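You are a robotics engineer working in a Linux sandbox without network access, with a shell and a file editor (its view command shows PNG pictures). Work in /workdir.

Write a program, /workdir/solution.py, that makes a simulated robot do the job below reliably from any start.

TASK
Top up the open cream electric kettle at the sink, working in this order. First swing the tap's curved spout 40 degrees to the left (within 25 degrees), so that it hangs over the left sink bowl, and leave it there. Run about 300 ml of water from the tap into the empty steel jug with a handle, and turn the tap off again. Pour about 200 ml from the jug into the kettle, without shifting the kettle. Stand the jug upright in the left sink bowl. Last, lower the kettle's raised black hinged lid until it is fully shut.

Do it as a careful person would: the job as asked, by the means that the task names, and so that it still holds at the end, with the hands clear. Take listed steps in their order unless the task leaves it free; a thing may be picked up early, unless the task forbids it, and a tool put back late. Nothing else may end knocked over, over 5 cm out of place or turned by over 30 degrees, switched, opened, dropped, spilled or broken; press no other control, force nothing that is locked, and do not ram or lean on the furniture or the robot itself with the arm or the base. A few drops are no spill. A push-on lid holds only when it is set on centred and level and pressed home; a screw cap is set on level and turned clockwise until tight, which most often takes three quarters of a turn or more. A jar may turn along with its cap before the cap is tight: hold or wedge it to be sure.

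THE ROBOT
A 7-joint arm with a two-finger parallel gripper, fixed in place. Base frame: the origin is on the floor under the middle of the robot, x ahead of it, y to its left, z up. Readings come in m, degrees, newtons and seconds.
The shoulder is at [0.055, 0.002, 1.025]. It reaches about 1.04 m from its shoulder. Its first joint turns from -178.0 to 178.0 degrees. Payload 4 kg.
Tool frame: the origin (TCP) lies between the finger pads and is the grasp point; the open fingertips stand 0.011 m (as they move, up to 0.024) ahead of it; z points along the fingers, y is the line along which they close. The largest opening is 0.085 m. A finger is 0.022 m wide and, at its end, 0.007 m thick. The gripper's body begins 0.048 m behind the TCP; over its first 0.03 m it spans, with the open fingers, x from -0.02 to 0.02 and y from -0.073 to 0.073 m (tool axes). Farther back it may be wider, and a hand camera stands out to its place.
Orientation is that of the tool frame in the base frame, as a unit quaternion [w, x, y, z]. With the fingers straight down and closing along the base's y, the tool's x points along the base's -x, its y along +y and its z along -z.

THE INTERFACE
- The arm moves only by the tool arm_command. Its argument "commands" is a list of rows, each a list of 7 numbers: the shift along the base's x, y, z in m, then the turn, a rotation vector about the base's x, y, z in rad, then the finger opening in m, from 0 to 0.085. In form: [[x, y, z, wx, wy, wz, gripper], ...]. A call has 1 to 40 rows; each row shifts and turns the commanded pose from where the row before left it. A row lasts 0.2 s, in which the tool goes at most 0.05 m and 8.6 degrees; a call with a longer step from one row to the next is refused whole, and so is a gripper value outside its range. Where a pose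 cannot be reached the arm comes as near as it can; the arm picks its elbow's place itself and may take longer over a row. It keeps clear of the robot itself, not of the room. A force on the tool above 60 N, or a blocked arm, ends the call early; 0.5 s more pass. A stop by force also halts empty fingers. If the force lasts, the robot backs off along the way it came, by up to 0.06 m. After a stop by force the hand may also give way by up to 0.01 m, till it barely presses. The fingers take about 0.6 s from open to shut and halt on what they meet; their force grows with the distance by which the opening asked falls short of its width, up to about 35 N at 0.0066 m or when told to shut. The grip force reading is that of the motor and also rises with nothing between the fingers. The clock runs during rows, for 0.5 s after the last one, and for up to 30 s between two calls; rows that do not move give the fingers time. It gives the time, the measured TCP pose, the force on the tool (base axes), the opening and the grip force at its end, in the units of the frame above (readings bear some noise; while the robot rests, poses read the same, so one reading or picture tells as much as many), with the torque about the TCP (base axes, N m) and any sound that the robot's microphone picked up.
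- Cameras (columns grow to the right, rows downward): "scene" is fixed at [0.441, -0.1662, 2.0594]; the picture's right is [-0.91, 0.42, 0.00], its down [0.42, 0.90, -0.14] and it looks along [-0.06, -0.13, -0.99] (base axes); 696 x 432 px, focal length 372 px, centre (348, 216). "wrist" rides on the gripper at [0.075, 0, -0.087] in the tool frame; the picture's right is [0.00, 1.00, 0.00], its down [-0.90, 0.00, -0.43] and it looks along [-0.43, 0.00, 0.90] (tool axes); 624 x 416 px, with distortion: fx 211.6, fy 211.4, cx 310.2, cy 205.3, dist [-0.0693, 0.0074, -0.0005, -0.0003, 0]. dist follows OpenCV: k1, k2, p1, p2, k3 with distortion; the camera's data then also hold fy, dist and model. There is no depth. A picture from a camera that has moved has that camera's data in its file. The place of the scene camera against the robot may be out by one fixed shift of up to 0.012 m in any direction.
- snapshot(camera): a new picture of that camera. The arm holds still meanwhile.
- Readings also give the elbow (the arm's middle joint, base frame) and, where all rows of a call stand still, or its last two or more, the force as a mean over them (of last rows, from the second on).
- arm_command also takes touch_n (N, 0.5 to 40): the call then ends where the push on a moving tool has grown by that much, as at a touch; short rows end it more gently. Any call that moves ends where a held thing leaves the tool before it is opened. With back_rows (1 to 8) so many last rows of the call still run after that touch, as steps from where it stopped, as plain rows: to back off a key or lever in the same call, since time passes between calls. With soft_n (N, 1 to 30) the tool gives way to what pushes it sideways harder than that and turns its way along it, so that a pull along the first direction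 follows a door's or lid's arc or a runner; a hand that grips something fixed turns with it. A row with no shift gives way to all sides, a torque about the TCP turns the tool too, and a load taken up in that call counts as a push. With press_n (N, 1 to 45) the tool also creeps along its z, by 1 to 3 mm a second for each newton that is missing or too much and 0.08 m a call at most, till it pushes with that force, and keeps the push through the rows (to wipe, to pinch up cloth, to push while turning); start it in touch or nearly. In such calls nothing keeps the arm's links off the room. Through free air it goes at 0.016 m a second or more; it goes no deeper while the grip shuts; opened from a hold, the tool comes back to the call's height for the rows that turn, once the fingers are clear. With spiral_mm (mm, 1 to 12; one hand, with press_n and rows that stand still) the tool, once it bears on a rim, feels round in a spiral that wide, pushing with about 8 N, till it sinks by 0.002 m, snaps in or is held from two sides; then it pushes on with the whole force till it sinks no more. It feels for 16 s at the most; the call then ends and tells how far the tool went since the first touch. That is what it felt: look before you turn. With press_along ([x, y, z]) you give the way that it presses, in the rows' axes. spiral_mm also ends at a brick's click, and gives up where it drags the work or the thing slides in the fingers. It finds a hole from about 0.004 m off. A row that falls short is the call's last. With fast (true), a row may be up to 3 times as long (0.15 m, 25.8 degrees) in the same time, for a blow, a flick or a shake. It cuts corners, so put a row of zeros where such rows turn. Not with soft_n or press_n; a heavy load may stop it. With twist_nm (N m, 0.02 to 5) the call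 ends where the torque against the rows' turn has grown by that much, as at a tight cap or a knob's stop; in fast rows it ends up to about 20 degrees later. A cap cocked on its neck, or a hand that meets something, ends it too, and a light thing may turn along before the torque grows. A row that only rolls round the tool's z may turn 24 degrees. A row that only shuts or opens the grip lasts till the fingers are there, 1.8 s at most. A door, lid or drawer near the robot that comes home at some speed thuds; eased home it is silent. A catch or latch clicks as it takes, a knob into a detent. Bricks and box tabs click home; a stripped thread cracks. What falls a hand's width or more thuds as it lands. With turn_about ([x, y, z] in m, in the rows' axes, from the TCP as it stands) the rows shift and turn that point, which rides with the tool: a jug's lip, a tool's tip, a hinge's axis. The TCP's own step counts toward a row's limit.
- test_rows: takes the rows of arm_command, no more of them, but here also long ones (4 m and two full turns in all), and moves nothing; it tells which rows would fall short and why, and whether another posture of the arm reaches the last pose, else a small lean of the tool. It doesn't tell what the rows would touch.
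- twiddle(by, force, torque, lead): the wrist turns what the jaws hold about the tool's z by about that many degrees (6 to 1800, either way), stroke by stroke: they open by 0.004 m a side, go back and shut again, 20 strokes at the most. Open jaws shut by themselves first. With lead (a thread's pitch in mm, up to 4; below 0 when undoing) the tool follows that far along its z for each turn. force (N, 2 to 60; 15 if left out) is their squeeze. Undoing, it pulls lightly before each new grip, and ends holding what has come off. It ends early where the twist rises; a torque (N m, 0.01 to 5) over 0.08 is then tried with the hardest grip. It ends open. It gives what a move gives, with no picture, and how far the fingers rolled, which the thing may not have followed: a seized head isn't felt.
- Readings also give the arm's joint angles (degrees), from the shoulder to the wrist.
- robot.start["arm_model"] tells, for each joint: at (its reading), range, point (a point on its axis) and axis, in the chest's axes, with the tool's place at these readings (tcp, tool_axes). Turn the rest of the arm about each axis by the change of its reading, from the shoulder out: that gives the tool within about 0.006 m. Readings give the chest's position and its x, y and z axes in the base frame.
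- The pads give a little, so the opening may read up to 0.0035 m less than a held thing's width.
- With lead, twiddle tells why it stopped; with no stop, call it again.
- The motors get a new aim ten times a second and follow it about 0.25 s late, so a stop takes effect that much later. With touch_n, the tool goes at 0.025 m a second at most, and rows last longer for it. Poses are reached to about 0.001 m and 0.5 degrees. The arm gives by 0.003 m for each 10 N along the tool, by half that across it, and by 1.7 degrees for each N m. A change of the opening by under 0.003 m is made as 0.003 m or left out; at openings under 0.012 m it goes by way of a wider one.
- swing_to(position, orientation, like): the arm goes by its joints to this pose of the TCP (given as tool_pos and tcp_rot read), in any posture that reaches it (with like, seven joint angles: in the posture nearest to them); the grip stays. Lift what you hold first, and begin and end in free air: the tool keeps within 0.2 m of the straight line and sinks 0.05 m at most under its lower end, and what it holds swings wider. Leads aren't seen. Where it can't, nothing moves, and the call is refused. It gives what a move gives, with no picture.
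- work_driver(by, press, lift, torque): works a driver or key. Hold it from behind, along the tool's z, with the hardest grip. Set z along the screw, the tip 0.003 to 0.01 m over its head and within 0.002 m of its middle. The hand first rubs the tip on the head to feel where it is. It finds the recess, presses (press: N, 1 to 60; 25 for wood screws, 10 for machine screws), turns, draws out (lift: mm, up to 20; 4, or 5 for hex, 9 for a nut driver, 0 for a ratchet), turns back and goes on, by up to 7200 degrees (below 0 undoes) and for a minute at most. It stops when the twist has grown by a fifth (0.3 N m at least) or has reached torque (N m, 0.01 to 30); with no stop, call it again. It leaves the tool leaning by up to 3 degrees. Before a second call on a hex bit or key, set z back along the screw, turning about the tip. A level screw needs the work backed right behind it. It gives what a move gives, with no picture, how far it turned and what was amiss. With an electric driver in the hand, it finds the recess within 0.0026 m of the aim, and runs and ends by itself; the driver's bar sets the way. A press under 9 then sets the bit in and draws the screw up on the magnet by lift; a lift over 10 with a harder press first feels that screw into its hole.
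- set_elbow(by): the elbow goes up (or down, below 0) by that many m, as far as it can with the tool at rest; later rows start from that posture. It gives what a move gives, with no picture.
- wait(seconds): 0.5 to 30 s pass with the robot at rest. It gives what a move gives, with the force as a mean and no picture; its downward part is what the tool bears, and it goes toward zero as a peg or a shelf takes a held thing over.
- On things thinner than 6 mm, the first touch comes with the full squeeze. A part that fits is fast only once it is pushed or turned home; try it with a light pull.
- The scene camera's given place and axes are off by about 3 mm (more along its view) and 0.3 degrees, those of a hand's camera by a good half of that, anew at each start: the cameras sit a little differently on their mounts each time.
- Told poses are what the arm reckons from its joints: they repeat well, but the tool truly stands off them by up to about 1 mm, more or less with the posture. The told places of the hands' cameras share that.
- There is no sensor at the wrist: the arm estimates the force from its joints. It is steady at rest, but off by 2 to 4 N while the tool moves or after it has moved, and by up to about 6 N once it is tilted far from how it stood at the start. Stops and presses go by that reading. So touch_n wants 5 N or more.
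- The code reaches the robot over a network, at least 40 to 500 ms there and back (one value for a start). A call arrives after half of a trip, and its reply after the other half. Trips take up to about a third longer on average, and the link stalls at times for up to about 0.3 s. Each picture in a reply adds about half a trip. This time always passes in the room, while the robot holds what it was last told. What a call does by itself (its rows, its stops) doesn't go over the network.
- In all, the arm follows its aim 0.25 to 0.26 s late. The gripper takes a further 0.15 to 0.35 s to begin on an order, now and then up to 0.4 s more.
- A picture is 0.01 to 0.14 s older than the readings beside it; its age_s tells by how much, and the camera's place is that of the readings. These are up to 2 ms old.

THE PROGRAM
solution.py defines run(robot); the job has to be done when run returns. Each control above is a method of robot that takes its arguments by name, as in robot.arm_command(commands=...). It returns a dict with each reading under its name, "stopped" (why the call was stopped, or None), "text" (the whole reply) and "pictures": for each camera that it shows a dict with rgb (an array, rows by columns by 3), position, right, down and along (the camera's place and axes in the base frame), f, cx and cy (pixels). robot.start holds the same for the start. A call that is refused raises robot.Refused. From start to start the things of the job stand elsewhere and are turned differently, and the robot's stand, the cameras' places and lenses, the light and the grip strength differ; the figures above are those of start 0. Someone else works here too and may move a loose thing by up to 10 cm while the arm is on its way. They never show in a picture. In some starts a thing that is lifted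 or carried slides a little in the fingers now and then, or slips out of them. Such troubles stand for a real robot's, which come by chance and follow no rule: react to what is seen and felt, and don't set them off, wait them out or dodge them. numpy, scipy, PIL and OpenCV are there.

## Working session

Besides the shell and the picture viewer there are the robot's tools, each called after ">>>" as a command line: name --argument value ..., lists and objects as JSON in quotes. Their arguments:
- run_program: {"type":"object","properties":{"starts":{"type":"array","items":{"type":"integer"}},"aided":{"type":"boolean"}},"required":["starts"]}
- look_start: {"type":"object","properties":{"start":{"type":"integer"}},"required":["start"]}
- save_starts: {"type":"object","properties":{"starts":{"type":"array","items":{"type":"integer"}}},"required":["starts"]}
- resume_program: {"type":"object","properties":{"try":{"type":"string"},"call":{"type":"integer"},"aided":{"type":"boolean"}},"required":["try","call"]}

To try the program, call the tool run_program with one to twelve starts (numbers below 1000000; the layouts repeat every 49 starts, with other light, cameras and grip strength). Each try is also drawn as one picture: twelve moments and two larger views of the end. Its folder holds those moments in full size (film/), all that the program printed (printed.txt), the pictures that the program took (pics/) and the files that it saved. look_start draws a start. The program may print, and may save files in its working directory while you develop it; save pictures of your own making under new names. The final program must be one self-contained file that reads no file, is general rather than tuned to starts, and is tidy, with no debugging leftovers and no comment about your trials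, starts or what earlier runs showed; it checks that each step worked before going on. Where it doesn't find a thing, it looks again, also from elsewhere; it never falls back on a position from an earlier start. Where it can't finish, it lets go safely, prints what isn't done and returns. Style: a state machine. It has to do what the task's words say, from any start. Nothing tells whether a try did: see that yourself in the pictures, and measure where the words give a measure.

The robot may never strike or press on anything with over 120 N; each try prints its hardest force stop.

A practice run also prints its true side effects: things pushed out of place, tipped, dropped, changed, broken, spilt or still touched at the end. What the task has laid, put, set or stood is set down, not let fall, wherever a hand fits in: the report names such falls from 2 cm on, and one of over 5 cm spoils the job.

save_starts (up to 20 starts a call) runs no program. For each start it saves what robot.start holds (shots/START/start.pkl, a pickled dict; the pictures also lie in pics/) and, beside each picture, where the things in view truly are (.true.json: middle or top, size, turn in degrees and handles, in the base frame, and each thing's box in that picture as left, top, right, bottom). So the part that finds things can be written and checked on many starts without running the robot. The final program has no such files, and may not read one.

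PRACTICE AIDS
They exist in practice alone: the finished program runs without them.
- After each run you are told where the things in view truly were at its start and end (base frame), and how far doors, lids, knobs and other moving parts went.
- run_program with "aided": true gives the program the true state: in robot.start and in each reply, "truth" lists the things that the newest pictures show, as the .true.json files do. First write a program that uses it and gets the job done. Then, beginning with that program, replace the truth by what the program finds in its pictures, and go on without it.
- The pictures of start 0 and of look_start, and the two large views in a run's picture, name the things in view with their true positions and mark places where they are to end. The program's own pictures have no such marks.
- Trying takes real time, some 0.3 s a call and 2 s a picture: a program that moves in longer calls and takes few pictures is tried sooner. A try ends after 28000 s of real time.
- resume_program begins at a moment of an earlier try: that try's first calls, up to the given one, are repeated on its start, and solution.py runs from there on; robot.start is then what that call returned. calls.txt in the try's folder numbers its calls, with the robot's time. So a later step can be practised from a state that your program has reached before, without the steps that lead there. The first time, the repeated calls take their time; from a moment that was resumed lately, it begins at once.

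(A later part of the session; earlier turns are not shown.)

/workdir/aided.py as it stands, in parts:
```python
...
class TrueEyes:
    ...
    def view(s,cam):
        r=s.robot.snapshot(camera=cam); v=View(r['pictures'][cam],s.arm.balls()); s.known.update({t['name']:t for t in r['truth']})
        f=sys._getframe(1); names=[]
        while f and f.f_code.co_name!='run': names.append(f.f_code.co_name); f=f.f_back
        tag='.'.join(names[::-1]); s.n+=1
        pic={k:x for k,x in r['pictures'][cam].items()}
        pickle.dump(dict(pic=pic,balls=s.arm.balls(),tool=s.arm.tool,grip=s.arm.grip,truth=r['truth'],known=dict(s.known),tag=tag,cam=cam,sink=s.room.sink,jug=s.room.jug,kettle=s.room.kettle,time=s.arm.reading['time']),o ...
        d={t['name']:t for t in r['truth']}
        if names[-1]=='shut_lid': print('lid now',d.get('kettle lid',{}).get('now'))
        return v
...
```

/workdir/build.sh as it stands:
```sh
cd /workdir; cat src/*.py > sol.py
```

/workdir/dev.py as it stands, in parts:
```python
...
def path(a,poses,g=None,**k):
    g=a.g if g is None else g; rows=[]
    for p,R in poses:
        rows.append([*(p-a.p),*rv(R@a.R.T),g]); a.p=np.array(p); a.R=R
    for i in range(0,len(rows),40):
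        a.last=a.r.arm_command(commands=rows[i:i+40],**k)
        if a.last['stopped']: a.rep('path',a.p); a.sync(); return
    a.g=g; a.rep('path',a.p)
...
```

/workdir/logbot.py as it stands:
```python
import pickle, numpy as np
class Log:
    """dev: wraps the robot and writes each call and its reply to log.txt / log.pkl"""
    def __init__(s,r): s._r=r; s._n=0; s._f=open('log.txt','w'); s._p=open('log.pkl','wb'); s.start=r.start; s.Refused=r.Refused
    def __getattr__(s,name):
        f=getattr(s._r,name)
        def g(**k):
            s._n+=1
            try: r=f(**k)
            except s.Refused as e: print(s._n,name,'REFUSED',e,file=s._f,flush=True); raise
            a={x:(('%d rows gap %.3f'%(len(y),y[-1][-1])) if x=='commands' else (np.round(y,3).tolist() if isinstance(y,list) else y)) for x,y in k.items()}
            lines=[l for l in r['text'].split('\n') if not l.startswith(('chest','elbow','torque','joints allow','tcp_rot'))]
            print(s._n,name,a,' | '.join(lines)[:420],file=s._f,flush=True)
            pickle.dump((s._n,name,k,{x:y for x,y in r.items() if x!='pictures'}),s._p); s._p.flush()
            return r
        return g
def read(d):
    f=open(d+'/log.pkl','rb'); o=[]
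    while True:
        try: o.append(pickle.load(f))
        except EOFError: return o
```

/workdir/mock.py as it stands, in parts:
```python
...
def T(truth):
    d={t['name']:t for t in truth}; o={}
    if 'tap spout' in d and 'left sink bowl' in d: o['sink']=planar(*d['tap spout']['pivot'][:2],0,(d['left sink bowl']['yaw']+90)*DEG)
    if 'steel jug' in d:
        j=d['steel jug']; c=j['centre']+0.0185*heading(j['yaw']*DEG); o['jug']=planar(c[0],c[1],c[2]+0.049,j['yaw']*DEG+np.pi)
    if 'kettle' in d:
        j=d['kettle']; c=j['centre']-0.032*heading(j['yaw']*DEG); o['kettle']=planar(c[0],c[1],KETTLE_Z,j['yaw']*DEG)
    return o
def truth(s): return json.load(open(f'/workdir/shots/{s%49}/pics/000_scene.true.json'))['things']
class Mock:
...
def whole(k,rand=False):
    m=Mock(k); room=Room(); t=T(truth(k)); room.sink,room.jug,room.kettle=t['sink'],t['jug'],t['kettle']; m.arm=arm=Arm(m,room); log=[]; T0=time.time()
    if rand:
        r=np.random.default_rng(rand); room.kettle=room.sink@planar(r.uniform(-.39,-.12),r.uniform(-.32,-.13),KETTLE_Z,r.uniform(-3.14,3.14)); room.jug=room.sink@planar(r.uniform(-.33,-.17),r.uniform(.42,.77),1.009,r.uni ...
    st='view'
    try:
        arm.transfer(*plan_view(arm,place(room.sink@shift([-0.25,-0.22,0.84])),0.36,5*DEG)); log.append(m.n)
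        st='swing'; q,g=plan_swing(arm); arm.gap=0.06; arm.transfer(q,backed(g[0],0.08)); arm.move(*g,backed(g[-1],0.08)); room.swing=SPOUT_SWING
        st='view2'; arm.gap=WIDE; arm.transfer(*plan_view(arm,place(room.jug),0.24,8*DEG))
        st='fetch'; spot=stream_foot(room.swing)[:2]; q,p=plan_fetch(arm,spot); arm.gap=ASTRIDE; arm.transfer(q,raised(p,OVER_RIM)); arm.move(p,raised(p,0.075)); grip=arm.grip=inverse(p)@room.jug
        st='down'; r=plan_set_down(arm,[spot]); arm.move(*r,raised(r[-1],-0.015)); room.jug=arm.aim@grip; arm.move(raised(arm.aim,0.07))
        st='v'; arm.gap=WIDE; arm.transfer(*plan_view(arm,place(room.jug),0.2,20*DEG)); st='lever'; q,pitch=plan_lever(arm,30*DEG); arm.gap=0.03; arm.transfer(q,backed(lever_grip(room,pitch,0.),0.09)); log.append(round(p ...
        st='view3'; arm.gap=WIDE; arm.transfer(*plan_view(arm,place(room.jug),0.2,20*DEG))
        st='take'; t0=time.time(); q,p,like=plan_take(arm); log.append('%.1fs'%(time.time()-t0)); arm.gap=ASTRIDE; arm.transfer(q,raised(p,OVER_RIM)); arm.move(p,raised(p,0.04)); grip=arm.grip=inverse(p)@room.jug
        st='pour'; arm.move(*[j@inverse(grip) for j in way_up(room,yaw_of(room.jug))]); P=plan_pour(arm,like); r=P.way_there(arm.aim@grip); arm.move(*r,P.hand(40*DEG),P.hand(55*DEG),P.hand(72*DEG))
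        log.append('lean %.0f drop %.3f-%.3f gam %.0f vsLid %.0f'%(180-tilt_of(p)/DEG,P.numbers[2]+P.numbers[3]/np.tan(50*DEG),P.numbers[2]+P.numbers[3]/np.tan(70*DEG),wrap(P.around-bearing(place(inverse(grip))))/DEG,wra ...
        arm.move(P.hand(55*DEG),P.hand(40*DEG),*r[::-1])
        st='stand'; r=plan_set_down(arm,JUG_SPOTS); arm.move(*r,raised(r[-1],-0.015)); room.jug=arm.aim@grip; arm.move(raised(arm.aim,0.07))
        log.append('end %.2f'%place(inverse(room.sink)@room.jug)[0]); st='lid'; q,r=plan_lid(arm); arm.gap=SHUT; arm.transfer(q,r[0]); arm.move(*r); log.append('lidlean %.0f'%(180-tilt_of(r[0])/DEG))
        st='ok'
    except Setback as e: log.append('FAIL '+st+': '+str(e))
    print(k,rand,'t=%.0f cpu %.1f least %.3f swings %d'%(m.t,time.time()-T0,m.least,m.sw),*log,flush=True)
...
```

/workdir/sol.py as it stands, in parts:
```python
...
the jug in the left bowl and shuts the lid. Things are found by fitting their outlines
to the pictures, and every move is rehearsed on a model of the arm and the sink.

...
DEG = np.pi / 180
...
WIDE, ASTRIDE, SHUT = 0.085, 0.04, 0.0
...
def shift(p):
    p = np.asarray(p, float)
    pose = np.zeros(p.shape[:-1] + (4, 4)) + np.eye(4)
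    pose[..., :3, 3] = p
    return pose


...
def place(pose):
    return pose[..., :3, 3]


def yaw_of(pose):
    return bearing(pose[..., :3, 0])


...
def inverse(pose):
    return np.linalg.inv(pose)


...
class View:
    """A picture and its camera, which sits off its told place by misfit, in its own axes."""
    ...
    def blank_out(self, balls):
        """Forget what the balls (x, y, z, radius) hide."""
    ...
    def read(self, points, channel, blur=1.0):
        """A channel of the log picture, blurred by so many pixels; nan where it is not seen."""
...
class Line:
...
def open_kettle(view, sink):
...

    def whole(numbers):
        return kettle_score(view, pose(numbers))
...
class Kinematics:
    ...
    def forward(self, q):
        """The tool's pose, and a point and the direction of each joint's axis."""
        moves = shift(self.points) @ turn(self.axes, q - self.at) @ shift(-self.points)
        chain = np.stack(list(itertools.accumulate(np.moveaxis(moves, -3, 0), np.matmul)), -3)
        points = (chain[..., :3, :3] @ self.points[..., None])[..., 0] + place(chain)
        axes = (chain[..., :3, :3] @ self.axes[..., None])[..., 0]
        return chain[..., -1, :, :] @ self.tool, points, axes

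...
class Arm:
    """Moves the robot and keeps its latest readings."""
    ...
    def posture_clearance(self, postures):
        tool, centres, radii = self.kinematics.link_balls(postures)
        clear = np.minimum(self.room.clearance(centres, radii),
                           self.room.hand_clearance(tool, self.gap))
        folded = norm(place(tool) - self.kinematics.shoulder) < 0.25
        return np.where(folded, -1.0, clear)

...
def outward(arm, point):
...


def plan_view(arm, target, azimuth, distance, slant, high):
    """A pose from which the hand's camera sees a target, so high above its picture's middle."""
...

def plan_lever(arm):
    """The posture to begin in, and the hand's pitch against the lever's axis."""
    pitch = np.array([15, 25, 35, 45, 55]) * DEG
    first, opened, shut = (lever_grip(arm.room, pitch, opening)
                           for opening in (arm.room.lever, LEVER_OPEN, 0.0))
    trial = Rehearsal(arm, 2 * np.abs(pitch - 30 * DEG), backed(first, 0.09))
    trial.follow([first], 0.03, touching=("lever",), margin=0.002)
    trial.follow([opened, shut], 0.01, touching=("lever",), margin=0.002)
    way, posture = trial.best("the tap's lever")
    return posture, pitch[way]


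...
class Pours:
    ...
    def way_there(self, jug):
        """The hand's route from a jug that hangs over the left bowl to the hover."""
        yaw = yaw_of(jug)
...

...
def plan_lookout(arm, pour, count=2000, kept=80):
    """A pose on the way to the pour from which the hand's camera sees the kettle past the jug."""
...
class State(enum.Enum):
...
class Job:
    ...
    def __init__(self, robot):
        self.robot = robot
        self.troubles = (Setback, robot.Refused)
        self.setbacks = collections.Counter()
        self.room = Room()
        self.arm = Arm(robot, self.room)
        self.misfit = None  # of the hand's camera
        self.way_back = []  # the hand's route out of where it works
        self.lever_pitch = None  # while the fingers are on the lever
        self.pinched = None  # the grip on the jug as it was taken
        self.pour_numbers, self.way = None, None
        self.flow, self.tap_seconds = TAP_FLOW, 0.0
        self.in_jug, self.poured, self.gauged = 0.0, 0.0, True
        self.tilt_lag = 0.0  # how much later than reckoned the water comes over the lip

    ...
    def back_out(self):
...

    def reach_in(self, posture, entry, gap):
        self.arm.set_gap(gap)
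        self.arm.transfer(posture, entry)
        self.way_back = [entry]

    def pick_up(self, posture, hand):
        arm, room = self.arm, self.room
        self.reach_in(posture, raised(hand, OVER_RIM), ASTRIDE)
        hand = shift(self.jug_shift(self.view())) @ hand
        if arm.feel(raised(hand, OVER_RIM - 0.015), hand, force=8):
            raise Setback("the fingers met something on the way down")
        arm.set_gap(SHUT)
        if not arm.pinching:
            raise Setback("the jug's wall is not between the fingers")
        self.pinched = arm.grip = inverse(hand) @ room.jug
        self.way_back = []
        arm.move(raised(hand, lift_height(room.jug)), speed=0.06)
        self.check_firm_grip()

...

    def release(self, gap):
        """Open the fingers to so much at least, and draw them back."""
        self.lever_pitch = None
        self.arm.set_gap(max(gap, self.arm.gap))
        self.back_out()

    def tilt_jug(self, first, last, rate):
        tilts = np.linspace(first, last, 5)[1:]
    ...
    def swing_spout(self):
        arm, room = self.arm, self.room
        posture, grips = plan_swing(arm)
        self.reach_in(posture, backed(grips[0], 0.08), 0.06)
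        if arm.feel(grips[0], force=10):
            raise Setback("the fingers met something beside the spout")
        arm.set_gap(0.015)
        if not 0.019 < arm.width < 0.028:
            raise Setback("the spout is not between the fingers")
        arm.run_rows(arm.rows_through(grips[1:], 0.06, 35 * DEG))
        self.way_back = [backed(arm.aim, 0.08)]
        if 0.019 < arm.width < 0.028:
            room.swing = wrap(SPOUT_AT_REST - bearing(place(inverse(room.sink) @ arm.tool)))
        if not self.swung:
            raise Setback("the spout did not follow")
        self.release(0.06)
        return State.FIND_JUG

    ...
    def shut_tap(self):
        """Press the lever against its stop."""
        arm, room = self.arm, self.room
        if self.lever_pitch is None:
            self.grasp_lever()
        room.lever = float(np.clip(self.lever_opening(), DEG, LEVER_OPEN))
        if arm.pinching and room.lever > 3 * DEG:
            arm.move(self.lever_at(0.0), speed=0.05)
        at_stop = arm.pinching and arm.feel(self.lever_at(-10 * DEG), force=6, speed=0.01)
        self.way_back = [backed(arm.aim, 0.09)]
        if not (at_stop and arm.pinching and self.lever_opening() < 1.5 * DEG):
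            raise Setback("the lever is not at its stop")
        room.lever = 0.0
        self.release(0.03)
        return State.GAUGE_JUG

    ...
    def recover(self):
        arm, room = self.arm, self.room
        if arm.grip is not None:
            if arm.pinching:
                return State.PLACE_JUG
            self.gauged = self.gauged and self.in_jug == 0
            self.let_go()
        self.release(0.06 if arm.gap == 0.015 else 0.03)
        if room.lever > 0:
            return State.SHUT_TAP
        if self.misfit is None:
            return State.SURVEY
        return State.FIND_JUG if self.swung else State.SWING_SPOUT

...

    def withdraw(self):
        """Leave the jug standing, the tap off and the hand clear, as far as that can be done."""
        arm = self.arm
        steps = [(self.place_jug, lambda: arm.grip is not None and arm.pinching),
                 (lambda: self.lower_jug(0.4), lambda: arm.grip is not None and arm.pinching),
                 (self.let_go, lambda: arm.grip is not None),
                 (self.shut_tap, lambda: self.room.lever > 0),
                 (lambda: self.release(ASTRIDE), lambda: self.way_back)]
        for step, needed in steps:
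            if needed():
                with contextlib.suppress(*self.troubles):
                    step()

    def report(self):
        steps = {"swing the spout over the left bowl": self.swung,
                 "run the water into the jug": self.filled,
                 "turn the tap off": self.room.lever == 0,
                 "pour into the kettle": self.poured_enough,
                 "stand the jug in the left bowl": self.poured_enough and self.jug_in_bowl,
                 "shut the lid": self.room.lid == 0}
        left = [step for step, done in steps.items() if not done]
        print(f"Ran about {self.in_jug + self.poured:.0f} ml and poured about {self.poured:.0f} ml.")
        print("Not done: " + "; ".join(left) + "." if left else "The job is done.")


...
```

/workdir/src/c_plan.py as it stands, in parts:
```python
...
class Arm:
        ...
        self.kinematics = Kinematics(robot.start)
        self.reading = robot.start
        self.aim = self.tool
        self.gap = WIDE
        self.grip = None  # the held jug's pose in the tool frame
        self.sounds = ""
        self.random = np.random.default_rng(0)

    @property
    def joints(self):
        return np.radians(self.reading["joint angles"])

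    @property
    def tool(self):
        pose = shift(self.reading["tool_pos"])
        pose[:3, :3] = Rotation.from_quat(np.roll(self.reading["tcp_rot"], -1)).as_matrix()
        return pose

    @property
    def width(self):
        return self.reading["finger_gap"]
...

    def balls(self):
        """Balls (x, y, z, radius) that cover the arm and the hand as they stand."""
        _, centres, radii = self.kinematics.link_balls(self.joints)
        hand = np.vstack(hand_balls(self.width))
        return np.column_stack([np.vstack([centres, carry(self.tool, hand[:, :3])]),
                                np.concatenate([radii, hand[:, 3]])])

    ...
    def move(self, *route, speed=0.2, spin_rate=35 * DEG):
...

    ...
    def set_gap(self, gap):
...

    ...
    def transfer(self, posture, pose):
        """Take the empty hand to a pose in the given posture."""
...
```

```bash
cd /workdir; export OMP_NUM_THREADS=1 OPENBLAS_NUM_THREADS=1; python3 - <<'E'
s=open('src/e_job.py').read()
s=s.replace("""        self.way_back = []  # the hand's route out of where it works
""","""        self.way_back, self.free_gap = [], WIDE  # how the hand gets out of where it works
""")
s=s.replace("""        self.way_back = [entry]
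""","""        self.way_back, self.free_gap = [entry], gap
""")
s=s.replace('''    def release(self, gap):
        """Open the fingers to so much at least, and draw them back."""
        self.lever_pitch = None
        self.arm.set_gap(max(gap, self.arm.gap))
        self.back_out()

''','')
s=s.replace('''    def pick_up(self, posture, hand):''','''    def release(self):
        """Leave as the hand came in."""
        self.lever_pitch = None
        if self.way_back:
            self.arm.set_gap(self.free_gap)
            self.back_out()

    def pick_up(self, posture, hand):''')
s=s.replace("self.release(0.06)\n","self.release()\n").replace("self.release(0.03)\n","self.release()\n").replace("self.release(0.06 if arm.gap == 0.015 else 0.03)","self.release()")
s=s.replace('''        if arm.grip is not None:
            if arm.pinching:
                return State.PLACE_JUG
            self.gauged''','''        if arm.holding_jug:
            return State.PLACE_JUG
        if arm.grip is not None:
            self.gauged''')
a=s.index("    def withdraw"); b=s.index("    def report")
s=s[:a]+'''    def attempt(self, step, *arguments):
        with contextlib.suppress(*self.troubles):
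            step(*arguments)

    def withdraw(self):
        """Leave the jug standing, the tap off and the hand clear, as far as that can be done."""
        if self.arm.holding_jug:
            self.attempt(self.place_jug)
        if self.arm.holding_jug:
            self.attempt(self.lower_jug, 0.4)
        if self.arm.grip is not None:
            self.attempt(self.let_go)
        self.attempt(self.release)
        if self.room.lever > 0:
            self.attempt(self.shut_tap)
            self.attempt(self.release)

'''+s[b:]
open('src/e_job.py','w').write(s)
s=open('src/c_plan.py').read()
s=s.replace('''    def balls(self):''','''    @property
    def holding_jug(self):
        return self.grip is not None and self.pinching

    def balls(self):''')
open('src/c_plan.py','w').write(s)
E
sh build.sh
cat > devrun.py <<'E'
import sys; sys.path.insert(0,'/workdir')
import pickle, numpy as np, importlib.util, shutil, time
shutil.copy('/workdir/sol_run.py','sol_used.py')
spec=importlib.util.spec_from_file_location('sol','/workdir/sol_run.py'); sol=importlib.util.module_from_spec(spec); sys.modules['sol']=sol; spec.loader.exec_module(sol)
from sol import *
from logbot import Log
from mock import T
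np.set_printoptions(precision=3,suppress=True,linewidth=200)
F=open('dbg.txt','w')
def debug(*a): print('   ',*[x if isinstance(x,str) else np.round(x,3) for x in a],file=F,flush=True)
sol.debug=debug
class Dev(sol.Job):
    n=0
    def __init__(s,robot):
        super().__init__(robot); s.known={t['name']:t for t in robot.start.get('truth',[])}
    def view(s,camera='wrist'):
        r=s.robot.snapshot(camera=camera); pic=r['pictures'][camera]; s.known.update({t['name']:t for t in r.get('truth',[])})
        f=sys._getframe(1); names=[]
        while f and f.f_code.co_name!='run': names.append(f.f_code.co_name); f=f.f_back
        tag='.'.join(n for n in names[::-1] if n!='g'); s.n+=1
        mis=s.misfit if camera=='wrist' and s.misfit is not None else np.zeros(3)
        pickle.dump(dict(pic=dict(pic),balls=s.arm.balls(),tool=s.arm.tool,grip=s.arm.grip,truth=r.get('truth'),known=dict(s.known),tag=tag,cam=camera,sink=s.room.sink,jug=s.room.jug,kettle=s.room.kettle,time=s.arm.reading['time'],misfit=mis,in_jug=s.in_jug),open('view_%02d.pkl'%s.n,'wb'))
        t=T(list(s.known.values())); o=''
        for k,x in (('sink',s.room.sink),('jug',s.room.jug if s.arm.grip is None else s.arm.tool@s.arm.grip),('kettle',s.room.kettle)):
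            if x is not None and k in t: e=inverse(t[k])@x; o+=' %s %s'%(k,np.append(place(e)*1e3,yaw_of(e)/DEG).round(0))
        print('view',s.n,'call',s.robot._n,'t=%.0f'%s.arm.reading['time'],'w=%.4f'%s.arm.width,tag,camera,o,file=F,flush=True)
        return View(pic,mis).blank_out(s.arm.balls())
for st in State:
    if st is not State.DONE:
        def mk(name):
            def g(s):
                print('==',name,'call',s.robot._n,'t=%.0f'%s.arm.reading['time'],'in_jug %.0f poured %.0f flow %.1f swing %.1f'%(s.in_jug,s.poured,s.flow,s.room.swing/DEG),file=F,flush=True)
                try: return getattr(sol.Job,name)(s)
                except Exception as e: print('!!',repr(e),file=F,flush=True); raise
            return g
        setattr(Dev,st.name.lower(),mk(st.name.lower()))
def run(robot): Dev(Log(robot)).run()
E
cat > solution.py <<'E'
import sys; sys.path.insert(0,'/workdir')
from devrun import run
E
python3 - <<'E'
s=open('/workdir/mock.py').read()
s=s.replace("plan_view(arm,place(room.sink@shift([-0.25,-0.22,0.84])),0.36,5*DEG)","pv(arm,place(room.sink@shift([-0.25,-0.22,0.84])),0.36,5*DEG)")
s=s.replace("plan_view(arm,place(room.jug),0.24,8*DEG)","pv(arm,place(room.jug),0.22,0.)")
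s=s.replace("st='v'; arm.gap=WIDE; arm.transfer(*plan_view(arm,place(room.jug),0.2,20*DEG))","st='v'; arm.gap=WIDE; arm.transfer(*pv(arm,place(room.jug),0.22,0.))")
s=s.replace("arm.transfer(*plan_view(arm,place(room.jug),0.2,20*DEG))","arm.transfer(*pv(arm,place(room.jug),0.14,38*DEG,28*DEG)); st='kview'; arm.transfer(*pv(arm,place(room.kettle),0.3,5*DEG))")
s=s.replace("plan_lever(arm,30*DEG)","plan_lever(arm)")
s=s.replace("r=P.way_there(arm.aim@grip); arm.move(*r,","r=P.way_there(arm.aim@grip); sol.debug=lambda *a:log.append('look %.2f %.2f'%a[1:]); arm.move(plan_lookout(arm,P)); arm.move(*r,")
s=s.replace("def whole(","def pv(arm,t,d,s,h=8*DEG): return plan_view(arm,t,outward(arm,t),d,s,h)\ndef whole(")
open('/workdir/mock.py','w').write(s)
E
(python3 mock.py "range(0,25)" > v/mock_a.txt &  python3 mock.py "range(25,49)" > v/mock_b.txt; wait); cat v/mock_a.txt v/mock_b.txt | cut -c1-190
```

```text
0 False t=101 cpu 18.6 least 0.029 swings 17 2 25 3.7s look 0.00 0.16 lean 30 drop 0.068-0.039 gam -156 vsLid -55 [-96.  62.   9.  48. -67.  96.  14.] end -0.25 lidlean 22
1 False t=99 cpu 24.3 least 0.030 swings 16 2 25 5.6s look 0.00 0.13 lean 30 drop 0.108-0.078 gam -174 vsLid 41 [ -84.   38.    2.  103.   25.  -34. -104.] end -0.25 lidlean 7
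2 False t=103 cpu 20.4 least 0.030 swings 17 2 25 2.9s look 0.00 0.08 lean 20 drop 0.108-0.084 gam 157 vsLid -10 [-102.   73.  -35.   38.  -49.   77.   41.] end -0.25 lidlean 18
3 False t=98 cpu 18.9 least 0.031 swings 15 2 25 6.6s look 0.00 0.12 lean 30 drop 0.087-0.043 gam 140 vsLid 26 [-66.  30.  17. 112. -32. -16. 132.] end -0.25 lidlean 10
4 False t=99 cpu 22.2 least 0.030 swings 14 2 25 7.2s look 0.00 0.10 lean 30 drop 0.071-0.041 gam -107 vsLid 46 [-101.   52.   -9.   60.  -38.   74.  -51.] end -0.25 lidlean 0
5 False t=99 cpu 20.7 least 0.029 swings 15 2 25 4.8s look 0.00 0.12 lean 30 drop 0.075-0.045 gam 169 vsLid 36 [-25.  61.  67.  99.  36.  17. -15.] end -0.25 lidlean 4
6 False t=96 cpu 20.9 least 0.030 swings 14 2 25 6.4s look 0.00 0.11 lean 30 drop 0.078-0.059 gam 108 vsLid 40 [-100.   53.   -7.   55.  -34.   91.  -87.] end -0.25 lidlean 6
7 False t=95 cpu 19.0 least 0.031 swings 16 2 25 4.3s look 0.00 0.11 lean 30 drop 0.072-0.042 gam 159 vsLid 47 [-49.  64.  21.  46.  43.  91. -11.] end -0.25 lidlean 28
8 False t=100 cpu 23.0 least 0.033 swings 14 2 25 5.8s look 0.00 0.12 lean 30 drop 0.089-0.054 gam 129 vsLid -43 [-44.  58.  41.  54.  17.  68.  40.] end -0.25 lidlean 3
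9 False t=96 cpu 20.8 least 0.030 swings 15 2 25 5.6s look 0.00 0.14 lean 30 drop 0.096-0.062 gam 151 vsLid -45 [-52.  38.  36. 102. -62. -12. 137.] end -0.25 lidlean 4
10 False t=99 cpu 21.0 least 0.030 swings 16 2 25 6.1s look 0.00 0.15 lean 30 drop 0.077-0.045 gam -170 vsLid -37 [-96.  58. -13.  64. -68.  65.  26.] end -0.25 lidlean 22
11 False t=98 cpu 19.3 least 0.033 swings 16 3 15 5.0s look 0.00 0.12 lean 30 drop 0.137-0.106 gam -162 vsLid -15 [-42.  68.  60.  68.  37.  53. -40.] end -0.25 lidlean 11
12 False t=102 cpu 23.8 least 0.029 swings 16 2 25 7.5s look 0.00 0.08 lean 20 drop 0.135-0.112 gam -135 vsLid -66 [-96.  25.   8. 106. -78.  60.  -6.] end -0.25 lidlean 1
13 False t=97 cpu 18.5 least 0.031 swings 15 2 25 5.3s look 0.00 0.10 lean 30 drop 0.118-0.092 gam -164 vsLid -13 [-32.  64.  72. 109.  -5. -31.  11.] end -0.25 lidlean 6
14 False t=100 cpu 18.0 least 0.030 swings 16 2 25 4.2s look 0.00 0.10 lean 30 drop 0.095-0.065 gam -158 vsLid 49 [-104.   44.  -26.   89.  -98.   19.   31.] end -0.25 lidlean 4
15 False t=96 cpu 21.2 least 0.032 swings 16 3 25 5.7s look 0.00 0.11 lean 30 drop 0.074-0.041 gam 152 vsLid 42 [-40.  62.  42.  55.  21.  91.  -4.] end -0.25 lidlean 7
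16 False t=98 cpu 19.7 least 0.030 swings 14 2 25 6.8s look 0.00 0.09 lean 20 drop 0.092-0.056 gam -103 vsLid 42 [-112.   34.  -11.  104.  -86.   30.  -42.] end -0.25 lidlean 7
17 False t=102 cpu 20.8 least 0.030 swings 14 2 25 4.5s look 0.00 0.11 lean 30 drop 0.073-0.050 gam -131 vsLid 44 [-102.   48.    1.   69.  -61.   53.  -31.] end -0.25 lidlean 4
18 False t=99 cpu 18.8 least 0.032 swings 16 3 25 5.3s look 0.00 0.11 lean 30 drop 0.096-0.065 gam -161 vsLid 42 [ -75.   44.   15.   86. -102.   49.   23.] end -0.25 lidlean 5
19 False t=94 cpu 16.6 least 0.029 swings 15 2 25 4.7s look 0.00 0.10 lean 30 drop 0.131-0.112 gam -148 vsLid 49 [-52.  48.  10.  97.  80.  87. -91.] end -0.25 lidlean 6
20 False t=101 cpu 26.0 least 0.029 swings 18 3 25 5.1s look 0.00 0.11 lean 30 drop 0.107-0.076 gam -169 vsLid 42 [-122.   56.  -57.   91.   21.   -7.  -60.] end -0.25 lidlean 5
21 False t=94 cpu 21.0 least 0.030 swings 15 2 25 6.6s look 0.00 0.10 lean 30 drop 0.081-0.043 gam 175 vsLid -38 [ -11.   67.   73.  114.   -3.  -25. -140.] end -0.25 lidlean 3
22 False t=101 cpu 19.5 least 0.029 swings 16 2 25 4.8s look 0.00 0.11 lean 30 drop 0.108-0.081 gam -180 vsLid -34 [-29.  76.  86.  83. -38.  17.  42.] end -0.25 lidlean 9
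23 False t=106 cpu 19.2 least 0.030 swings 18 2 25 3.5s look 0.00 0.14 lean 40 drop 0.076-0.054 gam 149 vsLid -37 [-49.  61.  42.  51.  19.  53.  24.] end -0.25 lidlean 4
24 False t=95 cpu 18.2 least 0.030 swings 15 3 25 5.2s look 0.00 0.11 lean 30 drop 0.096-0.070 gam -165 vsLid 41 [-120.   50.  -53.  100.   -8.  -18.  -45.] end -0.25 lidlean 8
25 False t=104 cpu 26.2 least 0.031 swings 18 3 25 7.1s look 0.00 0.11 lean 30 drop 0.132-0.113 gam -106 vsLid -72 [-106.   37.  -14.   77.  -39.   58.  -67.] end -0.25 lidlean 1
26 False t=95 cpu 18.8 least 0.031 swings 14 2 25 5.5s look 0.00 0.11 lean 30 drop 0.134-0.111 gam 168 vsLid -54 [ -76.   37.   17.  110. -120.   70.   74.] end -0.25 lidlean 5
27 False t=93 cpu 18.3 least 0.031 swings 14 2 25 4.9s look 0.00 0.11 lean 30 drop 0.124-0.097 gam -153 vsLid 43 [-30.  85.  89.  87.  19.  -8. -46.] end -0.25 lidlean 28
28 False t=96 cpu 20.2 least 0.030 swings 15 2 25 6.3s look 0.50 0.02 lean 30 drop 0.093-0.046 gam -87 vsLid 55 [-35.  42.  48.  98.  17.  39.  90.] end -0.25 lidlean 4
29 False t=96 cpu 18.6 least 0.030 swings 15 2 25 4.4s look 0.00 0.13 lean 30 drop 0.114-0.068 gam 179 vsLid -20 [-91.  64.   8.  49. -77. 100.  37.] end -0.25 lidlean 12
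30 False t=106 cpu 21.7 least 0.031 swings 17 2 25 4.0s look 0.00 0.12 lean 30 drop 0.088-0.066 gam -165 vsLid -18 [-94.  54.   7.  64. -81.  67.  18.] end -0.25 lidlean 10
31 False t=94 cpu 19.7 least 0.030 swings 14 2 25 5.7s look 0.00 0.12 lean 30 drop 0.088-0.049 gam 89 vsLid -39 [-95.  49.  10.  67. -30. 101. -28.] end -0.25 lidlean 0
32 False t=102 cpu 18.9 least 0.033 swings 15 3 15 4.5s look 0.00 0.07 lean 20 drop 0.114-0.087 gam 162 vsLid 43 [-107.   48.  -33.   99.   -1.  -41.  -42.] end -0.25 lidlean 4
33 False t=98 cpu 25.4 least 0.032 swings 15 2 25 7.0s look 0.00 0.10 lean 30 drop 0.077-0.039 gam -130 vsLid -47 [-95.  34.  -6. 101. -85.  26. -14.] end -0.25 lidlean 3
34 False t=100 cpu 23.4 least 0.030 swings 15 2 25 5.6s look 0.00 0.08 lean 20 drop 0.120-0.086 gam 109 vsLid 38 [  8.  37.  62. 112.  18.   4.  96.] end -0.25 lidlean 3
35 False t=108 cpu 20.7 least 0.030 swings 18 2 25 5.0s look 0.00 0.10 lean 30 drop 0.125-0.101 gam -170 vsLid 55 [ -57.   34.   29.  106.   -1.  -26. -105.] end -0.25 lidlean 3
36 False t=107 cpu 22.3 least 0.030 swings 16 1 25 5.1s look 0.00 0.08 lean 20 drop 0.119-0.089 gam 156 vsLid 50 [-34.  42.  -5. 106.  -1. -49. -58.] end -0.25 lidlean 3
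37 False t=98 cpu 18.6 least 0.030 swings 15 2 25 4.3s look 0.00 0.17 lean 30 drop 0.076-0.044 gam -147 vsLid -34 [-99.  56.   4.  56. -63.  82.   1.] end -0.25 lidlean 12
38 False t=100 cpu 20.7 least 0.031 swings 15 2 25 5.7s look 0.00 0.10 lean 30 drop 0.113-0.080 gam -174 vsLid 46 [-74.  30.  15. 120.   8. -42. -98.] end -0.25 lidlean 0
39 False t=93 cpu 20.5 least 0.030 swings 14 2 25 6.1s look 0.00 0.11 lean 30 drop 0.098-0.062 gam 152 vsLid -27 [-32.  43.  60. 110.  17. -11.  49.] end -0.25 lidlean 4
40 False t=99 cpu 21.9 least 0.031 swings 15 2 25 5.5s look 0.00 0.11 lean 30 drop 0.078-0.044 gam -161 vsLid 40 [-34.  54.  38. 109.  83.  54. -92.] end -0.25 lidlean 7
41 False t=99 cpu 19.6 least 0.031 swings 16 2 25 4.4s look 0.00 0.10 lean 30 drop 0.083-0.042 gam 131 vsLid 46 [-59.  55.  22.  58.  22. 101.  -0.] end -0.25 lidlean 2
42 False t=46 cpu 11.0 least 0.031 swings 9 2 25 FAIL view3: found no clear way across
43 False t=102 cpu 19.8 least 0.031 swings 16 2 25 6.1s look 0.00 0.12 lean 30 drop 0.070-0.043 gam -177 vsLid -28 [-91.  41. -17. 112.  13. -43. -78.] end -0.25 lidlean 5
44 False t=104 cpu 15.0 least 0.031 swings 16 2 25 2.7s look 0.00 0.09 lean 20 drop 0.159-0.131 gam 112 vsLid 99 [-27.  85.  87.  90.  -6. -17. -99.] end -0.25 lidlean 22
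45 False t=95 cpu 17.3 least 0.032 swings 14 3 25 5.2s look 0.00 0.12 lean 30 drop 0.086-0.044 gam 168 vsLid -46 [-116.   80.  -75.   87.  -46.    7.   56.] end -0.25 lidlean 19
46 False t=97 cpu 16.9 least 0.031 swings 15 2 25 4.1s look 0.00 0.10 lean 30 drop 0.156-0.125 gam -163 vsLid -19 [-82.  53.  13.  54. -76.  90.  12.] end -0.25 lidlean 12
47 False t=97 cpu 16.0 least 0.031 swings 15 3 25 3.8s look 0.00 0.10 lean 30 drop 0.093-0.068 gam -164 vsLid 34 [-106.   48.  -45.   95.   -4.  -17.  -55.] end -0.25 lidlean 7
48 False t=97 cpu 21.3 least 0.031 swings 14 2 25 7.0s look 0.00 0.12 lean 30 drop 0.077-0.048 gam -127 vsLid 32 [-102.   48.  -24.   73.  -38.   53.  -35.] end -0.25 lidlean 5
```

```bash
cd /workdir; export OMP_NUM_THREADS=1 OPENBLAS_NUM_THREADS=1; cp sol.py sol_run.py
cat > t3.py <<'E'
import mock, sol
from sol import *
orig=Arm.joint_route
def jr(s,goal,count=4000):
    try: return orig(s,goal,count)
    except Setback:
        print('fail',(s.joints/DEG).round(),(goal/DEG).round(),s.posture_clearance(s.joints),s.posture_clearance(goal),place(inverse(s.room.sink)@s.tool),place(inverse(s.room.sink)@s.kinematics.forward(goal)[0]))
        for k in range(6):
            try: orig(s,goal,count); print('ok')
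            except Setback: print('no')
        raise
Arm.joint_route=jr
mock.whole(42)
E
python3 t3.py
```

```text
fail [-87.  52.   0.  60. -76.  72.  65.] [ 26.  35.  81.  90. -34.  50.  -1.] 0.05 0.05 [-0.09  -0.103  1.067] [-0.216  0.269  1.085]
ok
no
no
ok
ok
no
42 False t=46 cpu 28.8 least 0.031 swings 9 2 25 FAIL view3: found no clear way across
```

>>> run_program --starts '[200,201]' --aided true

```text
start 200: the program ran to its end; ended at 340 s after 119 calls; force stops 0; side effects: none; picture: runs/015_start200/film.png
truly, at the start (base frame, m): tap spout middle [0.46, -0.584, 1.193], turned to 0.0 degrees (shut 0.0, open 75.0); steel jug middle [0.691, -0.12, 0.96], turned 91.0 degrees; kettle middle [0.108, -0.566, 0.743], turned 143.0 degrees; left sink bowl top [0.474, -0.311, 0.645], turned -135.0 degrees; kettle lid middle [0.09, -0.554, 0.901], turned to 81.8 degrees (shut 0.0, open 82.0)
truly, at the end (base frame, m): tap spout middle [0.52, -0.563, 1.193], turned to -39.8 degrees (shut 0.0, open 75.0); steel jug middle [0.487, -0.345, 0.695], turned 67.0 degrees; kettle middle [0.108, -0.566, 0.743], turned 143.0 degrees; left sink bowl top [0.474, -0.311, 0.645], turned -135.0 degrees; kettle lid middle [0.13, -0.584, 0.844], turned to -0.0 degrees (shut 0.0, open 82.0); kettle switch middle [0.147, -0.475, 0.667], turned to 0.0 degrees (shut 0.0, open 14.0); tap lever middle [0.476, -0.641, 0.967], turned to -0.0 degrees (shut 0.0, open 50.0); spray head middle [0.525, -0.433, 1.056], turned to 9.9 degrees (shut 0.0, open 30.0); washing-up liquid bottle middle [0.443, -0.811, 1.01], turned -129.0 degrees; bottle cap middle [0.443, -0.811, 1.13], turned -129.0 degrees
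truly, parts that move: tap spout turns from 0 (shut) to 75 (open) degrees: 0 at the start, -39.8 to 0 on the way, -39.8 at the end; kettle lid turns from 0 (shut) to 82 (open) degrees: 81.8 at the start, -0 to 81.8 on the way, -0 at the end; spray head turns from 0 (shut) to 30 (open) degrees: 10 at the start, 9.9 to 10 on the way, 9.9 at the end; teal tongs arm turns from -3 (shut) to 4 (open) degrees: -3 at the start, -3 to -3 on the way, -3 at the end; tap lever turns from 0 (shut) to 50 (open) degrees: 0 at the start, 0 to 0 on the way, -0 at the end; tongs arm turns from 0 (shut) to 20 (open) degrees: -0 at the start, -0 to -0 on the way, -0 at the end; kettle switch turns from 0 (shut) to 14 (open) degrees: 0 at the start, 0 to 0 on the way, 0 at the end
Ran about 291 ml and poured about 190 ml.
The job is done.

start 201: the program ran to its end; ended at 339 s after 125 calls; force stops 0; side effects: none; picture: runs/015_start201/film.png
truly, at the start (base frame, m): tap spout middle [0.425, -0.549, 1.193], turned to 0.0 degrees (shut 0.0, open 75.0); steel jug middle [0.612, -0.078, 0.96], turned 118.0 degrees; kettle middle [0.2, -0.634, 0.743], turned -16.0 degrees; left sink bowl top [0.438, -0.276, 0.645], turned -135.0 degrees; kettle lid middle [0.221, -0.64, 0.901], turned to 81.8 degrees (shut 0.0, open 82.0)
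truly, at the end (base frame, m): tap spout middle [0.485, -0.528, 1.193], turned to -39.7 degrees (shut 0.0, open 75.0); steel jug middle [0.467, -0.314, 0.695], turned 123.0 degrees; kettle middle [0.2, -0.634, 0.743], turned -16.0 degrees; left sink bowl top [0.438, -0.276, 0.645], turned -135.0 degrees; kettle lid middle [0.173, -0.626, 0.844], turned to -0.0 degrees (shut 0.0, open 82.0); tap lever middle [0.44, -0.606, 0.967], turned to -0.0 degrees (shut 0.0, open 50.0); washing-up liquid bottle middle [0.404, -0.78, 1.01], turned -129.0 degrees; bottle cap middle [0.404, -0.78, 1.13], turned -129.0 degrees; spray head middle [0.49, -0.398, 1.056], turned to 9.9 degrees (shut 0.0, open 30.0); kettle switch middle [0.195, -0.733, 0.667], turned to 0.0 degrees (shut 0.0, open 14.0)
truly, parts that move: tap spout turns from 0 (shut) to 75 (open) degrees: 0 at the start, -39.7 to 0.7 on the way, -39.7 at the end; kettle lid turns from 0 (shut) to 82 (open) degrees: 81.8 at the start, -0 to 81.8 on the way, -0 at the end; spray head turns from 0 (shut) to 30 (open) degrees: 10 at the start, 9.9 to 10 on the way, 9.9 at the end; teal tongs arm turns from -3 (shut) to 4 (open) degrees: -3 at the start, -3 to -3 on the way, -3 at the end; tap lever turns from 0 (shut) to 50 (open) degrees: 0 at the start, 0 to 0.5 on the way, -0 at the end; tongs arm turns from 0 (shut) to 20 (open) degrees: -0 at the start, -0 to -0 on the way, -0 at the end; kettle switch turns from 0 (shut) to 14 (open) degrees: 0 at the start, 0 to 0 on the way, 0 at the end
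Ran about 296 ml and poured about 194 ml.
The job is done.
```

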